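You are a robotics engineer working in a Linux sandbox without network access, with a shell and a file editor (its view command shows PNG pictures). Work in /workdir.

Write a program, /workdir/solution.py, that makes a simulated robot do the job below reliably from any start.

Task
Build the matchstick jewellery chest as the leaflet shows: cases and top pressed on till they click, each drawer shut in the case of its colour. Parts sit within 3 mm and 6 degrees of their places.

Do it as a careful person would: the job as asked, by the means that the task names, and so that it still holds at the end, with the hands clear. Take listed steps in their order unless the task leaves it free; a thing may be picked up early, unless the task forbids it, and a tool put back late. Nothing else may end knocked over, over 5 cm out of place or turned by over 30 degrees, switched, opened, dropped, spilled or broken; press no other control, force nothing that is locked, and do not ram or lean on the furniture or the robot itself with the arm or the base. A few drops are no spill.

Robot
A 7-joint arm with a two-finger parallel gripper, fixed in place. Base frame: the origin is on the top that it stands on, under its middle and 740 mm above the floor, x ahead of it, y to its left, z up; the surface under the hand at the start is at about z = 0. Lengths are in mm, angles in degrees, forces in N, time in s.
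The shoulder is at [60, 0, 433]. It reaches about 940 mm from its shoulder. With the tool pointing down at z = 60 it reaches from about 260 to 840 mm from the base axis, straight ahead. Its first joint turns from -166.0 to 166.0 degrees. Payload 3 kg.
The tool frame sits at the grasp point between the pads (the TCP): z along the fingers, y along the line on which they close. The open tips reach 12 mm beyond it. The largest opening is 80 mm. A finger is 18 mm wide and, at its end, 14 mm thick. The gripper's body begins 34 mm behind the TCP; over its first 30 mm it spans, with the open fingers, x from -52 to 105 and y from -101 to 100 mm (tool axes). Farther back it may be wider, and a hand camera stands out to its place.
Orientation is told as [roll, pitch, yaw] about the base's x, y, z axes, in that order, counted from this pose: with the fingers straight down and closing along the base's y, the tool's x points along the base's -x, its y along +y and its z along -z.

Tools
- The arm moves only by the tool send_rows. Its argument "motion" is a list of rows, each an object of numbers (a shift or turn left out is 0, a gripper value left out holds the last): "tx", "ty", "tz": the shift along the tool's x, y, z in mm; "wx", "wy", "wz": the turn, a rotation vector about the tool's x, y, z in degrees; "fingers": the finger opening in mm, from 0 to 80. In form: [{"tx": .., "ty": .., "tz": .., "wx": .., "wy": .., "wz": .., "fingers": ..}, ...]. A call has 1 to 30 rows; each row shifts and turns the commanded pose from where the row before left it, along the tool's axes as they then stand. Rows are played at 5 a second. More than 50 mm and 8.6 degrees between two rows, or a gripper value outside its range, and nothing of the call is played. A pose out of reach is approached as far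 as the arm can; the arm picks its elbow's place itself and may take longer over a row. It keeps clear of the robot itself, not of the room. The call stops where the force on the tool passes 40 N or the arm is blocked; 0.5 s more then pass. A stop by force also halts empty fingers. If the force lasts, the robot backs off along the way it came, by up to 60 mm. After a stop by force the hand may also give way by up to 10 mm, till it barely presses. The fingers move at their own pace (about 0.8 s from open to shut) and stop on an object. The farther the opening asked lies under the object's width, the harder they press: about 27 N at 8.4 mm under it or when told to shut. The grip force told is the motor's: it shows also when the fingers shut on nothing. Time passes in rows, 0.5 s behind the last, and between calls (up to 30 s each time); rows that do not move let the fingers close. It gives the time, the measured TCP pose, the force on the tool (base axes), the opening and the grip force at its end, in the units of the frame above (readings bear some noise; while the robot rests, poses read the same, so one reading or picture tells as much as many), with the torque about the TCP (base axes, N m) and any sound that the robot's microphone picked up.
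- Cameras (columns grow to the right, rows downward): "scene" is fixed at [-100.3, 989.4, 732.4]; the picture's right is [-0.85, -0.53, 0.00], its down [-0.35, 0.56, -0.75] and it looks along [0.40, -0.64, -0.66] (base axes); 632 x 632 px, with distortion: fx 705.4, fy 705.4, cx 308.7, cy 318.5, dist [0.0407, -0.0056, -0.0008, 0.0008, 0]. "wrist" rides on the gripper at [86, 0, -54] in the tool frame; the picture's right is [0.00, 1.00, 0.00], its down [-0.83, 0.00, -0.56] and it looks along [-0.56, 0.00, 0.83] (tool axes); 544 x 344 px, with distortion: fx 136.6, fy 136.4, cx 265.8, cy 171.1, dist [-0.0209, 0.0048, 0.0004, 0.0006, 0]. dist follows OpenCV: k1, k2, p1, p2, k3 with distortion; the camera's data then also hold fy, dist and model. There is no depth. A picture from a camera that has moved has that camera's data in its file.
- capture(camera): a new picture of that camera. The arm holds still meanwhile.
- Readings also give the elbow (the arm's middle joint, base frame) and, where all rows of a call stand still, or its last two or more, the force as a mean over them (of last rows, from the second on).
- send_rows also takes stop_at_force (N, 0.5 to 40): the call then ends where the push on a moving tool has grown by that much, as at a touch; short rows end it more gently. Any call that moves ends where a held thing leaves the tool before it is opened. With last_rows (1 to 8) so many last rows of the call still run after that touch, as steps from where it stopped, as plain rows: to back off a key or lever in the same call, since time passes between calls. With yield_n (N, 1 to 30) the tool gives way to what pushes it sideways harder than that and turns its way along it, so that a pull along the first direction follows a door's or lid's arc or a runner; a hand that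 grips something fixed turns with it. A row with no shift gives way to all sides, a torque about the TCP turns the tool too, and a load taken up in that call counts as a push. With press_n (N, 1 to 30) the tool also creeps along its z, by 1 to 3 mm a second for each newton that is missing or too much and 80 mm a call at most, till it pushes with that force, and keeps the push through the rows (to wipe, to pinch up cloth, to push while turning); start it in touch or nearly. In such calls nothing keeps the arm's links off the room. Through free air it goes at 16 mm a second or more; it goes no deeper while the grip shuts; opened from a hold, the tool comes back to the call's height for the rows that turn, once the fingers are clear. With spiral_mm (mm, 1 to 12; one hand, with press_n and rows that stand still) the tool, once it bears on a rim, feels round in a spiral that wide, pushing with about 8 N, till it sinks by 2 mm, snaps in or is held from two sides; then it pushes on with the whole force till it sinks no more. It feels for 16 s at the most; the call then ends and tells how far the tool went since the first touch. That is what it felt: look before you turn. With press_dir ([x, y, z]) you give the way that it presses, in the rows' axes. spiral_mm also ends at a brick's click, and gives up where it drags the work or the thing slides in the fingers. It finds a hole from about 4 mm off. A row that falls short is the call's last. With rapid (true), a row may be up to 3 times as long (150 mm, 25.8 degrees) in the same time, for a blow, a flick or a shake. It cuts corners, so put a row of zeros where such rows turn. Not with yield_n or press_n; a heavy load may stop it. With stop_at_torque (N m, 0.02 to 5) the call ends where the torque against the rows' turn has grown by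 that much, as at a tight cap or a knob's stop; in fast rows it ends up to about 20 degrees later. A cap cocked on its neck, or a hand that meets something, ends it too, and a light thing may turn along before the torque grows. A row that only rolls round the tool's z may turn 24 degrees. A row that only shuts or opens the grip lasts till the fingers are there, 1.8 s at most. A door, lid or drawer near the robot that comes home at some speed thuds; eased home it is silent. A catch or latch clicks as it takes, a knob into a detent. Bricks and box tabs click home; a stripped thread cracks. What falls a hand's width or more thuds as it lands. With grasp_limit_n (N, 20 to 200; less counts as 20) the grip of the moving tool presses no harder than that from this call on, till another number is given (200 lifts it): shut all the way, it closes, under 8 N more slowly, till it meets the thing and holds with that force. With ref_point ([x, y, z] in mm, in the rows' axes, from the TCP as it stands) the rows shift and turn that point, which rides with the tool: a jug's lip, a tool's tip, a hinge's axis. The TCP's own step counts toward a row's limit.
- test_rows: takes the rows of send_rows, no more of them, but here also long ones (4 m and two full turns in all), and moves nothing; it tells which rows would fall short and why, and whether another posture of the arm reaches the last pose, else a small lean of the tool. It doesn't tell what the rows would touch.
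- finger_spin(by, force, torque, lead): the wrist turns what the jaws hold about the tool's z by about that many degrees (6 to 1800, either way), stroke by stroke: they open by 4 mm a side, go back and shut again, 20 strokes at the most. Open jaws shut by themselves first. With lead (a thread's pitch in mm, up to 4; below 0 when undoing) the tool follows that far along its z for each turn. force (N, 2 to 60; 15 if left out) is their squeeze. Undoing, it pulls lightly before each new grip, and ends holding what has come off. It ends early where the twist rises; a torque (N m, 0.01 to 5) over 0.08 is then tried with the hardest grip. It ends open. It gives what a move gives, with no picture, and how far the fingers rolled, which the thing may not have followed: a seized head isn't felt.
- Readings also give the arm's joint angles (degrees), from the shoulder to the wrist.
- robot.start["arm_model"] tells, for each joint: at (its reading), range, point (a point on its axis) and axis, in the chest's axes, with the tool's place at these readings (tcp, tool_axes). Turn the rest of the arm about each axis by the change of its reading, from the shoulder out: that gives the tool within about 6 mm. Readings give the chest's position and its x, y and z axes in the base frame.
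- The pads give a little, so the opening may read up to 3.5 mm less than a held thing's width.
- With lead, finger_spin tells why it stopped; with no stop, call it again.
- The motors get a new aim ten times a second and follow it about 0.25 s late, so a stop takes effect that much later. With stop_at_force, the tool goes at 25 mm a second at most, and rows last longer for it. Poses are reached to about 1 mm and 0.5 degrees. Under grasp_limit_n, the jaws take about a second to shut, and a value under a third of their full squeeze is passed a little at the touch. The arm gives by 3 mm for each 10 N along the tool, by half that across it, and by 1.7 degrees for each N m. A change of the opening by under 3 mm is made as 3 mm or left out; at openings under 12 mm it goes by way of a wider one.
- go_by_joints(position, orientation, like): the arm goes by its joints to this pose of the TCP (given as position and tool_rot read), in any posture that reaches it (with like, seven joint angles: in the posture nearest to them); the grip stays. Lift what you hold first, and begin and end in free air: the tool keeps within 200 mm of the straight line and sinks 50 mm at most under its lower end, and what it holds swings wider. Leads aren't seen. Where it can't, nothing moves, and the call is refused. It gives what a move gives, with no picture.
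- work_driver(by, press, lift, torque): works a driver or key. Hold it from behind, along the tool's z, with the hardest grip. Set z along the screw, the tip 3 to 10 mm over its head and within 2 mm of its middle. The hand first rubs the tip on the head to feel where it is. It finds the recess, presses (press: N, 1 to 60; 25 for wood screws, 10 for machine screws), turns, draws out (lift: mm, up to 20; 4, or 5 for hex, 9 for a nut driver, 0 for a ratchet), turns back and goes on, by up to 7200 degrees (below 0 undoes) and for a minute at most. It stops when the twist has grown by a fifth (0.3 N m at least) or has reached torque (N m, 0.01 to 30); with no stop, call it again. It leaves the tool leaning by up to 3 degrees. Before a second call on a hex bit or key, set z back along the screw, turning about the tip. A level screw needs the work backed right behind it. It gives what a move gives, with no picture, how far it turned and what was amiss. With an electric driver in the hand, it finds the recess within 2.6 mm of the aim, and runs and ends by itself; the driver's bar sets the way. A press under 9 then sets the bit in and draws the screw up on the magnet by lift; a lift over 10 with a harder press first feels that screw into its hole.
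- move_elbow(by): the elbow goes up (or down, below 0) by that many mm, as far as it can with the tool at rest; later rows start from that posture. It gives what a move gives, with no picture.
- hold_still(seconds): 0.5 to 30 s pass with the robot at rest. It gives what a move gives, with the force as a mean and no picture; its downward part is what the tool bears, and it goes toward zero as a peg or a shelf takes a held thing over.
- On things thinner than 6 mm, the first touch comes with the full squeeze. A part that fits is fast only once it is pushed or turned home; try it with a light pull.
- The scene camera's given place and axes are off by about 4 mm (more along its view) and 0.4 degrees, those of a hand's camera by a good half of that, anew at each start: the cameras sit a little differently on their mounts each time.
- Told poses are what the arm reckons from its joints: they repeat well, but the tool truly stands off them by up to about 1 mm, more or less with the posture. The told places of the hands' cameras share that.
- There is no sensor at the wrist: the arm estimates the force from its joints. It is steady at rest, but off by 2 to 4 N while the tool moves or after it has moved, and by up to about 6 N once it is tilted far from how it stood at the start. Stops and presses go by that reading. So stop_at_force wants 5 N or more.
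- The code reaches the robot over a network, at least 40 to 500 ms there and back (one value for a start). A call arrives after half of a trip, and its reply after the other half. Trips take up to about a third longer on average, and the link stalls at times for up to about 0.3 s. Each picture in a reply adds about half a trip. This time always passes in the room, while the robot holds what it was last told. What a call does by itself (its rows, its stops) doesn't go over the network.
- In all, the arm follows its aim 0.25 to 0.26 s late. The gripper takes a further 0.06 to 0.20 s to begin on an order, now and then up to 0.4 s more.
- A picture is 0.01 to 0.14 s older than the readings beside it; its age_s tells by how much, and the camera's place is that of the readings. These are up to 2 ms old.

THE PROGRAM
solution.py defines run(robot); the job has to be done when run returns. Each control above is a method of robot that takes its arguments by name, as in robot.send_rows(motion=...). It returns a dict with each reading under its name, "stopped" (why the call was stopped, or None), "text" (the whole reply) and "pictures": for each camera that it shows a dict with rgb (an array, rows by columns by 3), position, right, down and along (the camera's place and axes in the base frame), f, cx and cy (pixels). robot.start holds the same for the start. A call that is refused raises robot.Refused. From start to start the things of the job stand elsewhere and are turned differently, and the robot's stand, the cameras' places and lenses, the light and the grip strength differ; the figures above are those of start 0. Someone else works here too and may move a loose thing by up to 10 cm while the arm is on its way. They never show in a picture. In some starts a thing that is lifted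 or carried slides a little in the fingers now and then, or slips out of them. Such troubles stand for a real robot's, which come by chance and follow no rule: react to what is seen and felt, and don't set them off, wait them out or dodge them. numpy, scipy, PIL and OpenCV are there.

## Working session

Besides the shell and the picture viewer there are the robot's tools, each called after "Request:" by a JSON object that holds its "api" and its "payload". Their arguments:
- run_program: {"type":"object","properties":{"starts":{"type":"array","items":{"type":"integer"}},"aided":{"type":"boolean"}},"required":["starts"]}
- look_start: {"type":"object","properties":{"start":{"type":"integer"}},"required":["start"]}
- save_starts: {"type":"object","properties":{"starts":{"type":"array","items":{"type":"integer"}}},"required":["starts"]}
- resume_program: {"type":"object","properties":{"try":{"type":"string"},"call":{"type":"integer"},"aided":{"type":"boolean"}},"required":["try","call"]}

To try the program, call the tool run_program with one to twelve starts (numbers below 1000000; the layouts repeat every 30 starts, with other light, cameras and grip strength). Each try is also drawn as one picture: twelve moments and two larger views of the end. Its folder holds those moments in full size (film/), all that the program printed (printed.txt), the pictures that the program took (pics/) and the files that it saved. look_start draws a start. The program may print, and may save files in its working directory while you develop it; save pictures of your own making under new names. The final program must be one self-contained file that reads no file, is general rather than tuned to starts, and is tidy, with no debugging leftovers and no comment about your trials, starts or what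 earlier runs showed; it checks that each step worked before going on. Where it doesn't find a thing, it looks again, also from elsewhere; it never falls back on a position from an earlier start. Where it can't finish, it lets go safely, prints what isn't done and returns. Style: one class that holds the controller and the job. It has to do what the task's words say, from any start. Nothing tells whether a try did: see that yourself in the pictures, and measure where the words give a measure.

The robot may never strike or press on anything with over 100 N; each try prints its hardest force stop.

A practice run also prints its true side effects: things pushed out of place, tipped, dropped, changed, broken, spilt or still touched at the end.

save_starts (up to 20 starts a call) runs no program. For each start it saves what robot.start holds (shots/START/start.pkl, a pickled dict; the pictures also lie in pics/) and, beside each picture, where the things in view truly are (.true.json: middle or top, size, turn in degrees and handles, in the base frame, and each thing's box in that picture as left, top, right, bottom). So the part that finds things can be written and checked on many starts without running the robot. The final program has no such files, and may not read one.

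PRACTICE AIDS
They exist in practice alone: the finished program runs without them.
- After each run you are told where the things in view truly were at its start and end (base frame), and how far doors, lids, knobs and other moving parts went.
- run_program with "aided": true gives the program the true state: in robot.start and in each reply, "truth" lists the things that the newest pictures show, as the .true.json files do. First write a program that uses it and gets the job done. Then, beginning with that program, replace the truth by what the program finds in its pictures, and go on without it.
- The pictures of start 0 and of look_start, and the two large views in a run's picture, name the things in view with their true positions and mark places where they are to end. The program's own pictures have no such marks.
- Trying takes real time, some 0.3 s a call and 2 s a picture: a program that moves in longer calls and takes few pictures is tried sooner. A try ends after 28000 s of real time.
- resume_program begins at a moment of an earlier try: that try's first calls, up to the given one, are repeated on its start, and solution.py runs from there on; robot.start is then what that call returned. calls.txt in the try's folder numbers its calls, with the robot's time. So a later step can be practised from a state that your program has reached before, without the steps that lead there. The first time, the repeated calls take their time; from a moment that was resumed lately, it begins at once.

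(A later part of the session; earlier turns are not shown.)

```bash
cd /workdir/dev/v2 && cat geo.py vis.py
```

```text
import contextlib
import itertools

import cv2
import numpy as np
from numpy.linalg import inv, norm
from scipy.sparse import csr_matrix
from scipy.sparse.csgraph import dijkstra
from scipy.spatial import cKDTree
from scipy.spatial.transform import Rotation


def frame(position=(0, 0, 0), yaw=0, pitch=0, roll=0):
    pose = np.eye(4)
    pose[:3, :3] = Rotation.from_euler('xyz', [roll, pitch, yaw], degrees=True).as_matrix()
    pose[:3, 3] = position
    return pose


DOWN = np.diag([-1.0, 1.0, -1.0, 1.0])


def tool(position, yaw=0, pitch=0, roll=0):
    return frame(position, yaw, pitch, roll) @ DOWN


def shifted(pose, by):
    pose = pose.copy()
    pose[:3, 3] += by
    return pose


def heading(pose):
    return np.degrees(np.arctan2(-pose[0, 1], pose[1, 1]))


def turn_between(a, b):
    return Rotation.from_matrix(a[:3, :3].T @ b[:3, :3]).as_rotvec(degrees=True)


def blend(a, b, shares):
    poses = np.tile(np.eye(4), (len(shares), 1, 1))
    poses[:, :3, 3] = a[:3, 3] + np.outer(shares, b[:3, 3] - a[:3, 3])
    turns = Rotation.from_rotvec(np.outer(shares, turn_between(a, b)), degrees=True)
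    poses[:, :3, :3] = a[:3, :3] @ turns.as_matrix()
    return poses


def rows_through(poses):
    rows = []
    for a, b in zip(poses, poses[1:]):
        values = [*(a[:3, :3].T @ (b[:3, 3] - a[:3, 3])), *turn_between(a, b)]
        rows.append(dict(zip(('tx', 'ty', 'tz', 'wx', 'wy', 'wz'), map(float, values))))
    return rows


def box(x, y, z, pose=np.eye(4)):
    spans = np.array([x, y, z], float)
    return pose @ frame(spans.mean(1)), np.abs(spans[:, 1] - spans[:, 0]) / 2


def gaps(poses_a, halves_a, poses_b, halves_b):
    """Clearances between two broadcast sets of boxes, by their separating axes."""
    turn_a = np.swapaxes(poses_a[..., :3, :3], -1, -2)
    turn = turn_a @ poses_b[..., :3, :3]
    size = np.abs(turn)
    shift = (turn_a @ (poses_b[..., :3, 3] - poses_a[..., :3, 3])[..., None])[..., 0]
    faces_a = np.abs(shift) - halves_a - (size * halves_b[..., None, :]).sum(-1)
    faces_b = np.abs((turn * shift[..., None]).sum(-2)) - halves_b - (size * halves_a[..., None]).sum(-2)
    i, j = [1, 2, 0], [2, 0, 1]
    edges = (np.abs(shift[..., j, None] * turn[..., i, :] - shift[..., i, None] * turn[..., j, :])
             - halves_a[..., i, None] * size[..., j, :] - halves_a[..., j, None] * size[..., i, :]
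             - halves_b[..., None, i] * size[..., j] - halves_b[..., None, j] * size[..., i])
    edges = np.where(size < 0.999, edges / np.sqrt(np.maximum(1 - turn ** 2, 1e-6)), -np.inf)
    return np.maximum(np.maximum(faces_a.max(-1), faces_b.max(-1)), edges.max((-1, -2)))


from geo import *
from scipy.ndimage import map_coordinates

COLOURS = ('red', 'green', 'blue', 'yellow')
TINTS = {'room': (170, 170, 170), 'hand': (150, 150, 150), 'mat': (55, 58, 62), 'glass': (45, 47, 50),
         'wood': (179, 122, 66), 'sticks': (114, 80, 44), 'pale': (175, 132, 78), 'brown': (95, 55, 31), 'dark': (28, 19, 11),
         'felt': (60, 15, 12), 'red': (120, 25, 16), 'green': (30, 70, 24), 'blue': (24, 36, 95), 'yellow': (160, 122, 25)}
STUFF = {name: k for k, name in enumerate(TINTS)}
PAINT = np.array(list(TINTS.values()), float)


def moved(pose, points):
    return points @ pose[:3, :3].T + pose[:3, 3]


def prism(stuff, bottom, top):
    after = np.roll(bottom, -1, 0)
    axis = np.cross(bottom[1] - bottom[0], bottom[2] - bottom[1])
    normals = np.r_[np.cross(after - bottom, top - bottom), [-axis, axis]]
    normals /= norm(normals, axis=1, keepdims=True)
    offsets = (normals * np.r_[bottom, bottom[:1], top[:1]]).sum(1)
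    edges = np.stack([np.r_[bottom, top, bottom], np.r_[after, np.roll(top, -1, 0), top]], 1)
    return np.c_[normals, offsets], edges, STUFF[stuff]


def block(stuff, x, y, z):
    (x0, x1), (y0, y1), z = (np.sort(s) if np.ndim(s) else (-s, s) for s in (x, y, z))
    return prism(stuff, *(np.array([(x0, y0, h), (x1, y0, h), (x1, y1, h), (x0, y1, h)], float) for h in z))


def turned(stuff, radii, z, pose=np.eye(4), sides=16):
    angles = np.arange(sides) * 2 * np.pi / sides
    return prism(stuff, *(moved(pose, np.c_[r * np.cos(angles), r * np.sin(angles), np.full(sides, h)])
                          for r, h in zip(radii, z)))


def shape(*solids):
    planes, edges, stuffs = zip(*solids)
    counts = [len(p) for p in planes]
    edges = np.concatenate(edges)
    middle = (edges.min((0, 1)) + edges.max((0, 1))) / 2
    return {'planes': np.concatenate(planes), 'firsts': np.cumsum([0] + counts[:-1]), 'edges': edges,
            'solid': np.repeat(np.arange(len(counts)), counts), 'stuff': np.array(stuffs),
            'solids': solids, 'middle': middle, 'radius': norm(edges - middle, axis=2).max()}


def cast(bodies, origin, rays):
    """Depth, stuff, normal and body that each unit ray meets first."""
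    depth, normal = np.full(len(rays), np.inf), np.zeros((len(rays), 3))
    stuff, body = np.zeros(len(rays), int), np.full(len(rays), -1)
    for k, (model, pose) in enumerate(bodies):
        middle = moved(pose, model['middle']) - origin
        near = np.flatnonzero(middle @ middle - np.maximum(rays @ middle, 0) ** 2 < model['radius'] ** 2)
        if not len(near):
            continue
        normals = model['planes'][:, :3] @ pose[:3, :3].T
        slope = rays[near] @ normals.T + 1e-12
        reach = (model['planes'][:, 3] - normals @ (origin - pose[:3, 3])) / slope
        entries = np.where(slope < 0, reach, -np.inf)
        enter = np.maximum.reduceat(entries, model['firsts'], 1)
        leave = np.minimum.reduceat(np.where(slope > 0, reach, np.inf), model['firsts'], 1)
        enter[(enter > leave) | (enter < 0)] = np.inf
        first = enter.min(1) < depth[near] - 1e-6
        near, solid = near[first], enter[first].argmin(1)
        face = np.where(model['solid'] == solid[:, None], entries[first], -np.inf).argmax(1)
        depth[near], normal[near], stuff[near], body[near] = enter[first].min(1), normals[face], model['stuff'][solid], k
    return depth, stuff, normal, body


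def develop(shot):
    lens = np.array([[shot['f'], 0, shot['cx']], [0, shot['fy'], shot['cy']], [0, 0, 1]])
    maps = cv2.initUndistortRectifyMap(lens, np.array(shot['dist']), None, lens, shot['rgb'].shape[1::-1], cv2.CV_32FC1)
    place = np.eye(4)
    place[:3, :3] = Rotation.from_matrix(np.array([shot['right'], shot['down'], shot['along']]).T).as_matrix()
    place[:3, 3] = shot['position']
    rgb = cv2.remap(shot['rgb'].astype(np.float32), *maps, cv2.INTER_CUBIC, borderMode=cv2.BORDER_REPLICATE)
    rgb = np.maximum(rgb, 0)
    return {'rgb': rgb, 'likeness': likeness(rgb), 'lens': lens, 'place': place, 'hand': place}


def project(view, points):
    seen = moved(inv(view['place']), points) @ view['lens'].T
    return seen[..., :2] / np.maximum(seen[..., 2:], 1)


def rays_of(view, pixels):
    rays = np.c_[pixels, np.ones(len(pixels))] @ inv(view['lens']).T @ view['place'][:3, :3].T
    return rays / norm(rays, axis=1, keepdims=True)


def within(view, pixels, margin=0):
    return ((pixels >= margin) & (pixels <= np.array(view['rgb'].shape[1::-1]) - 1 - margin)).all(-1)


def outline(view, model, pose, others):
    """Points on the visible edges of a body, the directions across them, their runs and the stuffs on both sides."""
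    ends, origin = moved(pose, model['edges']), view['place'][:3, 3]
    counts = np.clip(np.rint(norm(np.diff(project(view, ends), axis=1)[:, 0], axis=1) / 1.5), 1, 240).astype(int)
    edge = np.repeat(np.arange(len(ends)), counts)
    share = (np.arange(len(edge)) - (np.cumsum(counts) - counts)[edge] + 0.5) / counts[edge]
    tangents = (ends[:, 1] - ends[:, 0])[edge]
    points = ends[edge, 0] + share[:, None] * tangents
    across, distance = unit(np.cross(tangents, points - origin)), norm(points - origin, axis=1)
    met = cast([(model, pose)] + others, origin, unit(np.r_[points - 0.04 * across, points + 0.04 * across] - origin))
    depth, stuff, normal, body = (a.reshape(2, len(edge), *a.shape[1:]) for a in met)
    keep = (((np.abs(depth - distance) < 0.6) & (body == 0)).any(0) & (depth > distance - 0.6).all(0)
            & ((stuff[0] != stuff[1]) | ((normal[0] * normal[1]).sum(1) < 0.7) | (depth.max(0) > distance + 6))
            & (stuff != STUFF['hand']).all(0) & within(view, project(view, points), 3))
    marks = np.c_[edge, (share * np.ceil(counts / 8)[edge]).astype(int), stuff.T][keep]
    marks, run = np.unique(marks, axis=0, return_inverse=True)
    return points[keep], across[keep], run.ravel(), marks[:, 2:], edge[keep], share[keep]


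def unit(vectors):
    return vectors / (norm(vectors, axis=-1, keepdims=True) + 1e-9)


def steps_seen(view, model, pose, others, reach):
    """For each run of edge points: the offsets (pixels) and strengths of the colour steps that the picture shows near it."""
    points, across, run, stuffs, edge, share = outline(view, model, pose, others)
    if not len(run):
        return None
    pixels = project(view, points)
    way = (project(view, points + 0.1 * across) - pixels) / 0.1
    offsets = np.arange(-reach - 1.25, reach + 1.3, 0.5)
    spots = (pixels[:, None] + offsets[:, None] * unit(way)[:, None]).astype(np.float32)
    counts = np.bincount(run)
    mean = csr_matrix((1 / counts[run], (run, np.arange(len(run)))))
    profile = (mean @ cv2.remap(view['rgb'], spots, None, cv2.INTER_CUBIC).reshape(len(run), -1)).reshape(len(counts), -1, 3)
    change = profile[:, 3:] - profile[:, :-3]
    level = norm(profile[:, 3:] + profile[:, :-3], axis=2) / 2
    expected = unit(np.array([PAINT[stuffs[:, 1]] * shade - PAINT[stuffs[:, 0]] for shade in (0.55, 1, 1.8)]))
    step = np.maximum(np.einsum('rkc,src->srk', change, expected).max(0), 1e-3)
    before, here, after = step[:, :-2], step[:, 1:-1], step[:, 2:]
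    peak = (here > before) & (here >= after)
    offsets = offsets[2:-3] + 0.25 + 0.25 * (after - before) / np.maximum(2 * here - before - after, 1e-6) * peak
    contrast = here * (here / (norm(change, axis=2)[:, 1:-1] + 1e-2)) / (8 + 0.15 * level[:, 1:-1] + 12 / np.sqrt(counts)[:, None])
    return {'offsets': offsets, 'strengths': peak * contrast ** 2 / (1 + contrast ** 2), 'weights': np.minimum(counts / 8, 1),
            'rates': mean @ (np.c_[across, np.cross(points, across)] * norm(way, axis=1, keepdims=True)),
            'mean': mean, 'edge': edge, 'share': share, 'n3': across * norm(way, axis=1, keepdims=True), 'points': points, 'stuffs': stuffs, 'run': run}


def levers(about):
    """The twist in the base frame that each shift (mm) and turn (degree) in the given frame makes."""
    turn = about[:3, :3] * np.radians(1)
    return np.block([[about[:3, :3], np.cross(about[:3, 3], turn.T).T], [np.zeros((3, 3)), turn]])


def twist(values):
    pose = frame(values[:3])
    pose[:3, :3] = Rotation.from_rotvec(values[3:], degrees=True).as_matrix()
    return pose


def pull(seen, expected, width):
    """Each run's likeliest offset near the expected one, and its weight."""
    likely = seen['strengths'] * np.exp(-0.5 * ((seen['offsets'] - expected[:, None]) / width) ** 2)
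    best = likely.argmax(1)[:, None]
    return np.take_along_axis(seen['offsets'], best, 1)[:, 0], likely.max(1) * seen['weights']


def refine(views, model, pose, about, spread, prior, reaches=(3, 2), mount=(0,) * 6):
    """Fits pose to the pictures. It may shift and turn in the frame about by spread, counted from prior."""
    scales = np.r_[spread, mount]
    start = inv(about) @ pose @ inv(prior) @ about
    state = np.r_[start[:3, 3], turn_between(np.eye(4), start), np.zeros(6)]
    for reach in reaches:
        here = about @ twist(state[:6])
        pose, found = here @ inv(about) @ prior, []
        for view in views:
            view = {**view, 'place': view['hand'] @ twist(state[6:]) @ inv(view['hand']) @ view['place']}
            seen = steps_seen(view, model, pose, view['others'], reach)
            if seen:
                seen['rates'] = seen['rates'] @ np.c_[levers(here), -levers(view['hand'])]
                found.append(seen)
        if not found:
            return {'pose': pose, 'score': 0, 'support': 0, 'mount': np.eye(4), 'doubt': np.array(spread), 'runs': 0}
        seen = {key: np.concatenate([s[key] for s in found]) for key in ('offsets', 'strengths', 'weights', 'rates')}
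        rates, change = seen['rates'] * scales, np.zeros(12)
        for width in np.linspace(reach / 2, reach / 3, 5):
            offsets, weights = pull(seen, rates @ change, width)
            normal = rates.T @ (rates * weights[:, None]) * GAIN + np.eye(12)
            change = np.linalg.solve(normal, rates.T @ (weights * offsets) * GAIN - state / np.maximum(scales, 1e-3) * (scales > 0))
        state = state + change * scales
    total = seen['weights'].sum()
    return {'pose': about @ twist(state[:6]) @ inv(about) @ prior, 'score': weights.sum() - BASE * total, 'support': weights.sum() / total,
            'mount': twist(state[6:]), 'doubt': (np.sqrt(np.diag(inv(normal))) * scales)[:6], 'runs': total}


GAIN, BASE = 2., 0.15


def search(view, model, pose, about, spread, reach, tries=6, draw=np.random.default_rng(0)):
    """The best fit among the likeliest poses within reach (pixels) of pose."""
    seeds = [pose]
    seen = steps_seen(view, model, pose, view['others'], reach)
    if seen:
        rates = seen['rates'] @ levers(about)
        changes = draw.uniform(-1, 1, (6000, 6)) * spread * draw.uniform(0.3, 2, (6000, 1))
        grid = np.arange(-reach - 3, reach + 3.1, 0.5)
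        table = np.stack([pull(seen, np.full(len(rates), offset), 1.2)[1] for offset in grid], 1)
        offsets = changes @ rates.T
        scores = table[np.arange(len(rates)), np.clip(np.rint(2 * (offsets - grid[0])), 0, len(grid) - 1).astype(int)].sum(1)
        for _ in range(tries):
            best = scores.argmax()
            seeds.append(about @ twist(changes[best]) @ inv(about) @ pose)
            scores[np.sqrt(((offsets - offsets[best]) ** 2).mean(1)) < 1.8] = -1
    return max((refine([view], model, seed, about, spread, pose, (4, 3, 2)) for seed in seeds), key=score)


def chroma(rgb):
    logs = np.log(rgb + 8)
    return logs[..., 0] - logs[..., 1] + 1j * (logs[..., 2] - logs[..., 1])


def likeness(rgb):
    """How much each pixel looks like each stuff, from 0 to 1."""
    rgb = cv2.GaussianBlur(rgb, (0, 0), 0.6)
    colour = chroma(rgb)
    plain = colour[np.abs(colour) < 0.25]
    colour = colour - np.median(plain.real) - 1j * np.median(plain.imag)
    grey = np.exp(-0.5 * (np.abs(colour) / 0.16) ** 2)
    maps = []
    for name, tint in zip(TINTS, chroma(PAINT)):
        width = {'green': 0.5, 'blue': 0.6, 'red': 0.33, 'felt': 0.4, 'yellow': 0.17}.get(name, 0.24)
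        hue = np.exp(-0.5 * (np.angle(colour * np.conj(tint)) / width) ** 2)
        maps.append(grey if abs(tint) < 0.2 else hue * (1 - grey))
    bright = np.log(rgb.mean(2) + 8)
    dark = np.clip(0.1 + np.percentile(bright, 15) - bright, 0, 0.7) / 0.7
    maps[STUFF['dark']] = np.maximum(dark, 0.15 * (1 - grey))
    maps[STUFF['sticks']] *= 1 - 0.6 * dark
    return np.array(maps, np.float32)


def sprite(model, way):
    """Points on and around a body as seen from a direction, with their stuffs and weights."""
    if way not in model.setdefault('sprites', {}):
        toward = unit(np.array(way, float))
        side = unit(np.cross(toward, (0.01, 0.02, 1)))
        axes = np.array([side, np.cross(toward, side)])
        flat = (model['edges'][:, 0] - model['middle']) @ axes.T
        grid = np.mgrid[-1:1:60j, -1:1:60j].reshape(2, -1).T * (np.abs(flat).max(0) * 1.25 + 5)
        origin = model['middle'] + 8 * model['radius'] * toward
        rays = unit(model['middle'] + grid @ axes - origin)
        depth, stuff, _, body = cast([(model, np.eye(4))], origin, rays)
        points = origin + rays * np.where(body < 0, 8 * model['radius'], depth)[:, None]
        gap = cKDTree(grid[body == 0]).query(grid)[0]
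        stuff[(body < 0) & ((gap < 2) | (gap > 7))] = -1
        kinds, counts = np.unique(stuff[stuff >= 0], return_counts=True)
        counts = (1.6 * np.sqrt(counts)).astype(int)
        shuffled = np.random.default_rng(0).permutation(len(stuff))
        chosen = np.concatenate([shuffled[stuff[shuffled] == kind][:count] for kind, count in zip(kinds, counts)])
        weights = counts * np.where(kinds >= STUFF['red'], 2.5, 1)
        model['sprites'][way] = points[chosen], stuff[chosen], counts, weights / weights.sum()
    return model['sprites'][way]


def resemblance(view, model, poses):
    ways = np.einsum('ni,nij->nj', view['place'][:3, 3] - poses[:, :3, 3] - poses[:, :3, :3] @ model['middle'], poses[:, :3, :3])
    ways = np.rint(4 * unit(ways)).astype(int)
    codes = ways @ (100, 10, 1)
    cameras = (view['lens'] @ inv(view['place'])[:3] @ poses).astype(np.float32)
    scores = np.zeros(len(poses))
    height, width = view['rgb'].shape[:2]
    for code in np.unique(codes):
        group = np.flatnonzero(codes == code)
        points, stuff, counts, weights = sprite(model, tuple(ways[group[0]]))
        x, y, z = np.moveaxis(cameras[group] @ np.c_[points, np.ones(len(points))].T.astype(np.float32), 1, 0)
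        z = np.maximum(z, 1)
        x, y = np.clip(x / z + 0.5, 0, width - 1).astype(int), np.clip(y / z + 0.5, 0, height - 1).astype(int)
        means = np.add.reduceat(view['likeness'][stuff, y, x], np.cumsum(counts) - counts, 1) / counts
        scores[group] = np.exp(np.log(0.1 + 0.9 * means) @ weights)
    return scores


def vividness(view, model, pose):
    """How strongly the picture shows the colour of a small, plain body where it would lie."""
    points = moved(pose, model['middle'] + 0.7 * (model['edges'][:, 0] - model['middle']))
    colours = chroma(cv2.remap(view['rgb'], project(view, points)[None].astype(np.float32), None, cv2.INTER_LINEAR))
    return (colours * np.conj(chroma(PAINT[model['stuff'][0]]))).real.mean()


def hunt(view, model, seeds, jitter, count, draw=np.random.default_rng(0)):
    """The poses, slid and turned on the level from the seeds, at which the picture looks most like the body."""
    if not len(seeds):
        return []
    scores = resemblance(view, model, seeds)
    best = []
    while len(best) < 3 * count and scores.max() > 0:
        best.append(seeds[scores.argmax()])
        scores[(norm(seeds[:, :3, 3] - best[-1][:3, 3], axis=1) < 4 * jitter)
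               & ((seeds[:, :3, :3] * best[-1][:3, :3]).sum((1, 2)) > 2.6)] = 0
    best = np.array(best)
    for share in (1, 0.6, 0.3):
        changes = draw.normal(0, share, (60, 3)) * (jitter, jitter, 6)
        changes[0] = 0
        trials = np.repeat(best[:, None], 60, 1)
        trials[..., :3, :3] = Rotation.from_euler('z', changes[:, 2:], degrees=True).as_matrix() @ trials[..., :3, :3]
        trials[..., :2, 3] += changes[:, :2]
        scores = resemblance(view, model, trials.reshape(-1, 4, 4)).reshape(len(best), 60)
        best = trials[np.arange(len(best)), scores.argmax(1)]
    scores = scores.max(1)
    return [best[k] for k in np.argsort(-scores)[:count] if scores[k] > 0.45]


def score(fit):
    return fit['score']


def spread_over(places, rests, turn):
    """Every resting pose at every place and every heading."""
    turned_rests = np.array([frame(yaw=yaw) @ rest for rest in rests for yaw in range(0, 360, turn)])
    poses = np.repeat(turned_rests[None], len(places), 0)
    poses[..., :3, 3] += places[:, None]
    return poses.reshape(-1, 4, 4)


def joined(*bodies):
    solids = []
    for model, pose in bodies:
        for planes, edges, stuff in model['solids']:
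            normals = planes[:, :3] @ pose[:3, :3].T
            solids.append((np.c_[normals, planes[:, 3] + normals @ pose[:3, 3]], moved(pose, edges), stuff))
    return shape(*solids)


def among(view, others, hiding=()):
    """The view, with the pixels that the bodies in hiding account for made neutral."""
    mask = np.zeros(view['rgb'].shape[:2], np.uint8)
    for model, pose in hiding:
        for _, edges, _ in model['solids']:
            corners = np.clip(project(view, moved(pose, edges[:, 0])), -5000, 5000)
            cv2.fillConvexPoly(mask, cv2.convexHull(np.rint(corners).astype(np.int32)), 1)
    return {**view, 'others': others, 'likeness': np.where(mask, np.float32(0.3), view['likeness']),
            'colourful': np.where(mask, 0, 1 - view['likeness'][0])}


def colourful(view, places, size):
    """Those places at which the picture shows something with colour that is not accounted for."""
    pixels = project(view, places)
    inside = within(view, pixels, 4)
    x, y = pixels[inside].astype(int).T
    return places[inside][cv2.blur(view['colourful'], (size, size))[y, x] > 0.2]
```

```bash
cd /workdir/dev/v2 && sed -n 245,535p job.py
```

```text
        halves = np.array([s[1] for s in solids] + [(58, 58, 58)])
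        others, sizes = (np.array(column) for column in zip(*obstacles))
        inside = np.einsum('psok,okl->psol', mine[:, :, None, :3, 3] - others[:, :3, 3], others[:, :3, :3])
        result = (np.abs(inside) - sizes).max(-1) - norm(halves, axis=1)[:, None]
        p, s, o = np.nonzero(result < 20)
        result[p, s, o] = gaps(mine[p, s], halves[s], others[o], sizes[o])
        return np.minimum(result.min(1), 20)

    def comfort(self, poses, opening, skip=None):
        """How well hand and arm fit at these poses: under 0 they do not, 1 is ample."""
        poses = np.array(poses)
        free, stretch = self.clearance(poses, self.obstacles(skip), opening).min(0), self.stretch(poses)
        (_, pitch, _, wound), (inward, aside) = self.angles(poses[0]), self.bend(poses)
        return min(1, free[:2].min() - 0.3, (free[2:].min() - 1.5) / 4, (stretch.min() - 230) / 50,
                   (714 - stretch.max()) / 8, (155 - wound) / 10, (86 - abs(pitch)) / 4, (20 + inward + aside / 4).min() / 8)

    @staticmethod
    def poses_of(states):
        poses = np.tile(np.eye(4), (len(states), 1, 1))
        poses[:, :3, 3] = states[:, :3]
        poses[:, :3, :3] = Rotation.from_euler('ZYX', states[:, 3:], degrees=True).as_matrix()
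        return poses @ DOWN

    def sweep(self, a, b, step=25, turn=8):
        count = max(1, norm((b - a)[:3]) / step, np.abs(b - a)[3:].sum() / turn)
        return self.poses_of(np.linspace(a, b, int(np.ceil(count)) + 1))

    def plan(self, goal, room, sway, flare, bend):
        """A low, short way to goal as a list of states: x, y, z, yaw, pitch, roll."""
        ends = np.array([self.aim, goal])
        first, last = (np.r_[pose[:3, 3], self.angles(pose)[:3]] for pose in ends)
        obstacles = self.obstacles() + [box((-120, 180), (-340, 340), (0, 55 if self.lost else 22), self.board)]
        load = [box(*BOUNDS[kind(self.held)], self.in_hand)] if self.held else []
        end_gaps, end_stretch, end_bend = self.clearance(ends, obstacles, self.opening, load), self.stretch(ends), self.bend(ends)[0]

        def free(poses):
            away, stretch = norm(poses[:, None, :3, 3] - ends[:, :3, 3], axis=2), self.stretch(poses)
            wanted = np.minimum(15, (end_gaps - 1.5 + flare * away[..., None]).min(1))
            return ((stretch > np.minimum(room, (end_stretch - 15 + 0.1 * away).min(1))) & (stretch < 716)
                    & (self.bend(poses)[0] > np.minimum(bend, (end_bend - 4 + 0.15 * away).min(1)))
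                    & (self.clearance(poses, obstacles, self.opening, load) > wanted).all(1))

        def passable(a, b):
            return free(self.sweep(a, b, 12, 5)).all()

        if passable(first, last):
            return [first, last]
        draw = self.random
        spread = moved(self.board, draw.uniform((-170, -340, 40), (180, 340, 330), (5000, 3)))
        turns = first[3:] + np.clip(draw.uniform(-0.2, 1.2, (5000, 1)), 0, 1) * (last - first)[3:]
        turns += draw.normal(0, (sway, sway / 2, 0), turns.shape)
        near = [end + draw.normal(0, reach, (150, 6)) * (1, 1, 1, sway / 60, sway / 120, 0)
                for end in (first, last) for reach in (15, 40)]
        states = np.concatenate([np.c_[spread, turns], *near])
        states = np.r_[[first, last], states[free(self.poses_of(states))]]
        lengths, neighbours = cKDTree(states).query(states, min(24, len(states)))
        i, j = np.repeat(np.arange(len(states)), neighbours.shape[1]), neighbours.ravel()
        u, v, z = moved(inv(self.board), states[:, :3]).T
        toll = 1 + bool(self.held) * (np.abs(z) / 100 + 2 * ((u < -90) | (u > 150) | (np.abs(v) > 310)))
        costs = 1 + lengths.ravel() * (toll[i] + toll[j])
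        for _ in range(80):
            graph = csr_matrix((costs, (i, j)), (len(states), len(states)))
            previous = dijkstra(graph, directed=False, indices=1, return_predecessors=True)[1]
            if previous[0] < 0:
                return None
            way = [0]
            while way[-1] != 1:
                way.append(previous[way[-1]])
            blocked = [(a, b) for a, b in zip(way, way[1:]) if not passable(states[a], states[b])]
            for a, b in blocked:
                costs[(i == a) & (j == b) | (i == b) & (j == a)] = np.inf
            if not blocked:
                route = [0]
                while route[-1] != 1:
                    route.append(next(k for k in way[::-1] if passable(states[route[-1]], states[k])))
                return list(states[route])
        return None

    def routes(self, goal):
        """Ways to goal, each a list of legs. Those that end with the wrist nearly flipped come last."""
        awkward = []
        for limits in ((290, 0, 0.3), (290, 15, 0.2), (290, 25, 0.1), (330, 30, 0.1), (270, 40, 0.05), (250, 50, 0)):
            for bend in (-90, 5):
                states = self.plan(goal, *limits, bend)
                if states is None:
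                    break
                legs = list(zip(states, states[1:]))
                joints = self.postures(np.concatenate([self.sweep(*leg) for leg in legs]))[-1]
                if abs(joints[4]) - joints[5] < 75:
                    yield legs
                else:
                    awkward.append((abs(joints[4]) - joints[5], legs))
        yield from (legs for _, legs in sorted(awkward, key=lambda route: route[0]))

    def travel(self, goal):
        """Goes to goal round everything that is known, and tells whether there was a way."""
        for legs in self.routes(goal):
            trial = [row for leg in legs for row in rows_through(self.sweep(*leg, 150, 30))]
            if 'fall short' not in self.robot.test_rows(motion=trial[:30])['text']:
                self.follow([self.sweep(*leg) for leg in legs])
                if abs(self.joints[2]) > 12:
                    self.note(self.robot.move_elbow(by=300))
                    self.aim = self.pose
                return True
        return False

    # ---- seeing

    def picture(self):
        self.note(self.robot.hold_still(seconds=0.5))
        view = develop(self.robot.capture(camera='wrist')['pictures']['wrist'])
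        return {**view, 'hand': self.pose, 'place': self.pose @ self.mount, 'fingers': (hand(self.opening), self.pose)}

    def setting(self, view, *names):
        """The view, told of all known bodies but those named."""
        places = {**self.places(), 'cleats': self.board, 'holder': self.holder}
        if self.held:
            places[self.held] = view['hand'] @ self.in_hand
        others = [(MODELS[name], pose) for name, pose in places.items() if pose is not None and name not in names]
        others.append(view['fingers'])
        return among(view, others + [(MODELS['board'], self.board)] * ('board' not in names), others)

    def find_board(self):
        """Finds the board roughly, with the arm drawn back and aside where that is needed to see it."""
        places = np.mgrid[-900:900:10, -900:900:10, BOARD_TOP:BOARD_TOP + 1].reshape(3, -1).T
        bearing = np.degrees(np.arctan2(self.pose[1, 3], self.pose[0, 3]))
        for turn, camera in itertools.product((None, 0, -25, 25), ('scene', 'wrist')):
            if turn is not None:
                self.move(frame(yaw=bearing + turn) @ tool((400, 0, 420), 0, -20))
            view = among(develop(self.robot.capture(camera=camera)['pictures'][camera]), [])
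            self.board = self.foot = spot_board(view, places[norm(places, axis=1) < 900], 0.45)
            if self.board is not None:
                return
        raise RuntimeError('the work board is not in sight')

    def calibrate(self):
        """Finds the board exactly, and how the hand's camera sits on its mount."""
        views, found = [], False
        for yaw, pitch, x, z in ((0, 0, -20, 130), (-30, 25, 20, 90), (45, 0, 0, 85), (120, 0, 0, 85), (180, 45, 0, 85)):
            if self.travel(self.board @ tool((x, 0, z), yaw, pitch)):
                view = self.picture()
                views.append(among(view, [view['fingers']]))
                if not found:
                    near = moved(self.board, np.mgrid[-48:49:6, -48:49:6, 0:1].reshape(3, -1).T)
                    board = spot_board(views[-1], near, 0.35, self.board)
                    found = board is not None
                    self.board = self.foot = board if found else self.board
        fit = refine(views, MODELS['bench'], self.board, self.board, (4, 4, 0.7, 0, 0, 1), self.board, (8, 6, 4, 3, 2, 2),
                     mount=(2.5, 2.5, 2.5, 0.3, 0.3, 0.3))
        if len(views) < 3 or fit['support'] < 0.25:
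            raise RuntimeError('the foot is not seen clearly')
        self.board = self.foot = fit['pose']
        self.mount = fit['mount'] @ self.mount
        return [{**view, 'place': view['hand'] @ self.mount} for view in views[::-1]]

    def plain(self, view, name, pose):
        """Whether the picture would show the part well if it lay at pose."""
        origin, points = view['place'][:3, 3], corners(name, pose)
        distance = norm(points - origin, axis=1)
        unhidden = cast(view['others'], origin, unit(points - origin))[0] > distance - 8
        return (unhidden & within(view, project(view, points), 6) & (distance < 330)).mean() > 0.8

    def locate(self, views, name, pose):
        """Fits a resting part to the first picture, then to all that show it; gives a rating (0 for none) and the pose."""
        model = MODELS[name]
        level = frame(moved(pose, model['middle']), heading(pose))
        spread = (3, 3, 0.3, 0, 0, 0 if kind(name) == 'cone' and tilt(pose) < 45 else 5)
        pose = search(views[0], model, pose, level, spread, 7, 2)['pose']
        views = views[:1] + [view for view in views[1:] if self.plain(view, name, pose)]
        pose = facing(views, name, pose)
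        fit = refine(views, model, pose, level, spread, pose, (4, 3, 2))
        looks = {other: np.mean([resemblance(view, MODELS[other], fit['pose'][None]) for view in views])
                 for other in SEATS if kind(other) == kind(name)}
        rating = looks[name] + fit['support']
        likely = looks[name] >= max(0.55, *looks.values()) and rating > (0.88 if name in ('top', 'mirror') else 0.98)
        return rating * likely, fit['pose']

    def candidates(self, view, name, tumbled):
        rests = [resting(name, *tilts) for tilts in ((0, 0), *TUMBLES[kind(name)] * tumbled)]
        grid = np.mgrid[-330:180:6, -540:540:6, 0:1].reshape(3, -1).T
        on_board = (np.abs(grid - (30, 0, 0)) < (150, 340, 1)).all(1)
        grid[~on_board, 2] = -BOARD_TOP
        places = moved(self.board, grid[on_board | tumbled])
        places = places[norm(places[:, :2] - view['place'][:2, 3], axis=1) < 1.2 * (view['place'][2, 3] - BOARD_TOP)]
        seeds = np.concatenate([spread_over(colourful(view, places + rise, 7) - rise, [rest], 15) for rest in rests
                                for rise in [moved(rest, MODELS[name]['middle'])]])
        poses = hunt(view, MODELS[name], seeds, 3, 4)
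        if kind(name) == 'case':
            poses = [min((pose @ frame(yaw=yaw) for yaw in (0, 90, 180, 270)[:4 if tilt(pose) < 45 else 1]),
                         key=lambda pose: norm(turn_between(pose, self.lost[name]))) for pose in poses]
        if kind(name) in ('mirror', 'top'):
            poses += [pose @ frame(yaw=180) for pose in poses[:1] if tilt(pose) < 45]
        return [pose for k, pose in enumerate(poses) if all(apart(pose, other) > 8 for other in poses[:k])]

    def find(self, views, names, tumbled=False):
        """Looks for missing parts in the first picture, and takes the finds that all pictures bear out best."""
        names = [name for name in names if name in self.lost]
        views = [self.setting(view) for view in views if names]
        finds = [(*self.locate(views, name, pose), name) for name in names for pose in self.candidates(views[0], name, tumbled)]
        for rating, pose, name in sorted(finds, key=lambda find: -find[0]):
            if rating and name in self.lost and room_for(name, pose, self.boxes()) > -5:
                self.loose[name] = pose
                del self.lost[name]
                if name == 'mirror' and self.holder is None:
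                    self.holder = pose

    def survey(self, view):
        """Checks that the loose parts which the picture shows still lie where they did."""
        for name, pose in list(self.loose.items()):
            near = self.setting(view, name)
            if self.plain(near, name, pose) and resemblance(near, MODELS[name], pose[None])[0] < 0.49:
                self.lost[name] = self.loose.pop(name)

    def look_down_on(self, spot):
        poses = [tool((0, 0, 0), heading(self.board) + yaw, pitch) for yaw in (0, 180, 90, -90) for pitch in (14, 0)]
        poses.sort(key=lambda pose: abs(self.angles(shifted(pose, spot))[0] - self.angles(self.pose)[0]))
        for height, pose in itertools.product((190, 250, 330), poses):
            pose = shifted(pose, np.r_[spot[:2], BOARD_TOP + height] - pose[:3, :3] @ CAMERA)
            if self.comfort([pose], self.opening + 25) > 0.9 and self.travel(pose):
                return self.picture()
        return None

    def look_for(self, names, tumbled=True):
        """Looks from one place after another until the named parts are found."""
        spots = [(70, 0), (130, -260), (-60, -230), (-40, 260), (120, 200), (-70, 0), (30, -130), (30, 130)]
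        if tumbled:
            spots += [(-210, v) for v in (0, 220, -220)] + [(30, 430), (30, -430)]
        spots = list(moved(self.board, np.c_[spots, np.zeros(len(spots))]))
        if tumbled and names[0] in self.lost:
            last = self.lost[names[0]][:3, 3]
            spots = sorted([last] + spots, key=lambda spot: norm((spot - last)[:2]))
        views = []
        for spot in spots:
            view = self.look_down_on(spot) if self.lost.keys() & names else None
            if view:
                views = [view, *views[:3]]
                self.survey(view)
                self.find(views, names, tumbled)

    def take_stock(self, views):
        """Finds all parts on the board, the cones last as bits of the others may look like them."""
        for v in (-220, 220):
            view = self.look_down_on(moved(self.board, np.array([30, v, 0])))
            views = [view] + views if view else views
        for names in (list(SEATS)[1:-2], list(SEATS)[-2:]):
            for first in range(len(views)):
                self.find(views[first:] + views[:first], names)
            self.look_for(names, tumbled=False)

    def see_held(self, view):
        """Finds how the held part sits in the fingers, and tells whether it has neither slid nor swung."""
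        view, model = self.setting(view, self.held), MODELS[self.held]
        about, pose = frame(self.pose[:3, 3], heading(self.pose)), self.pose @ self.in_hand
        askew = np.degrees(np.arccos(min(1, np.abs(self.in_hand[1, :3]).max())))
        side, roll = 0.3 + askew / 10, 0.2 + askew / 3
        fit = search(view, model, pose, about, (0.6, side, 0.3, roll, 0.4, 0.3), 5, 2)
        slid = search(view, model, pose, about, (3, side, 6, roll, 8, 0.3), 20, 8)
        if apart(slid['pose'], fit['pose']) > 3 or slid['support'] < 0.3:
            slid = max(slid, search(view, model, slid['pose'], about, (3, side, 4, roll, 6, 0.3), 12, 8), key=score)
        gain = 1.1 if apart(slid['pose'], fit['pose']) > 4.5 else 1.35
        if slid['score'] > max(gain * fit['score'], fit['score'] + 1) and (kind(self.held) != 'cone' or slid['support'] > 0.5):
            fit = slid
        self.in_hand = inv(self.pose) @ fit['pose']
        return apart(fit['pose'], pose) < 2.5

    def see_chest(self, view):
        """Finds the chest in its cleats, and gives its pose, which is not kept if it leans."""
        names = [name for name in self.built if kind(name) in ('foot', 'case', 'top')]
        view, model = self.setting(view, *names), joined(*((MODELS[name], SEATS[name]) for name in names))
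        level = frame((*self.foot[:2, 3], self.board[2, 3]), heading(self.foot))
        upright = search(view, model, level, level, (1, 1, 0.4, 0.08, 0.08, 1), 6, 2)
        leaning = search(view, model, level, level, (2, 2, 2, 2, 3, 2), 14, 3)
        if leaning['score'] > 1.15 * upright['score'] + 2:
            return leaning['pose']
        self.foot = upright['pose']
        return self.foot

    def see_both(self):
        """Looks at the held part and the chest; tells whether the one sits as it did and the other stands upright."""
        view = self.picture()
        steady = self.see_held(view)
        return tilt(self.see_chest(view)) < 1 and steady

    def see_placed(self, name):
        """Where a part that was put on the chest lies, counted from its seat, or None if it is not seen there."""
        view = self.picture()
        seat = self.see_chest(view) @ SEATS[name]
        view, model = self.setting(view, name), MODELS[name]
        if kind(name) == 'drawer':
            model = shape(model['solids'][-1])
            knob = max((seat @ frame((x, 0, 0)) for x in range(-30, 2)), key=lambda pose: vividness(view, model, pose))
```

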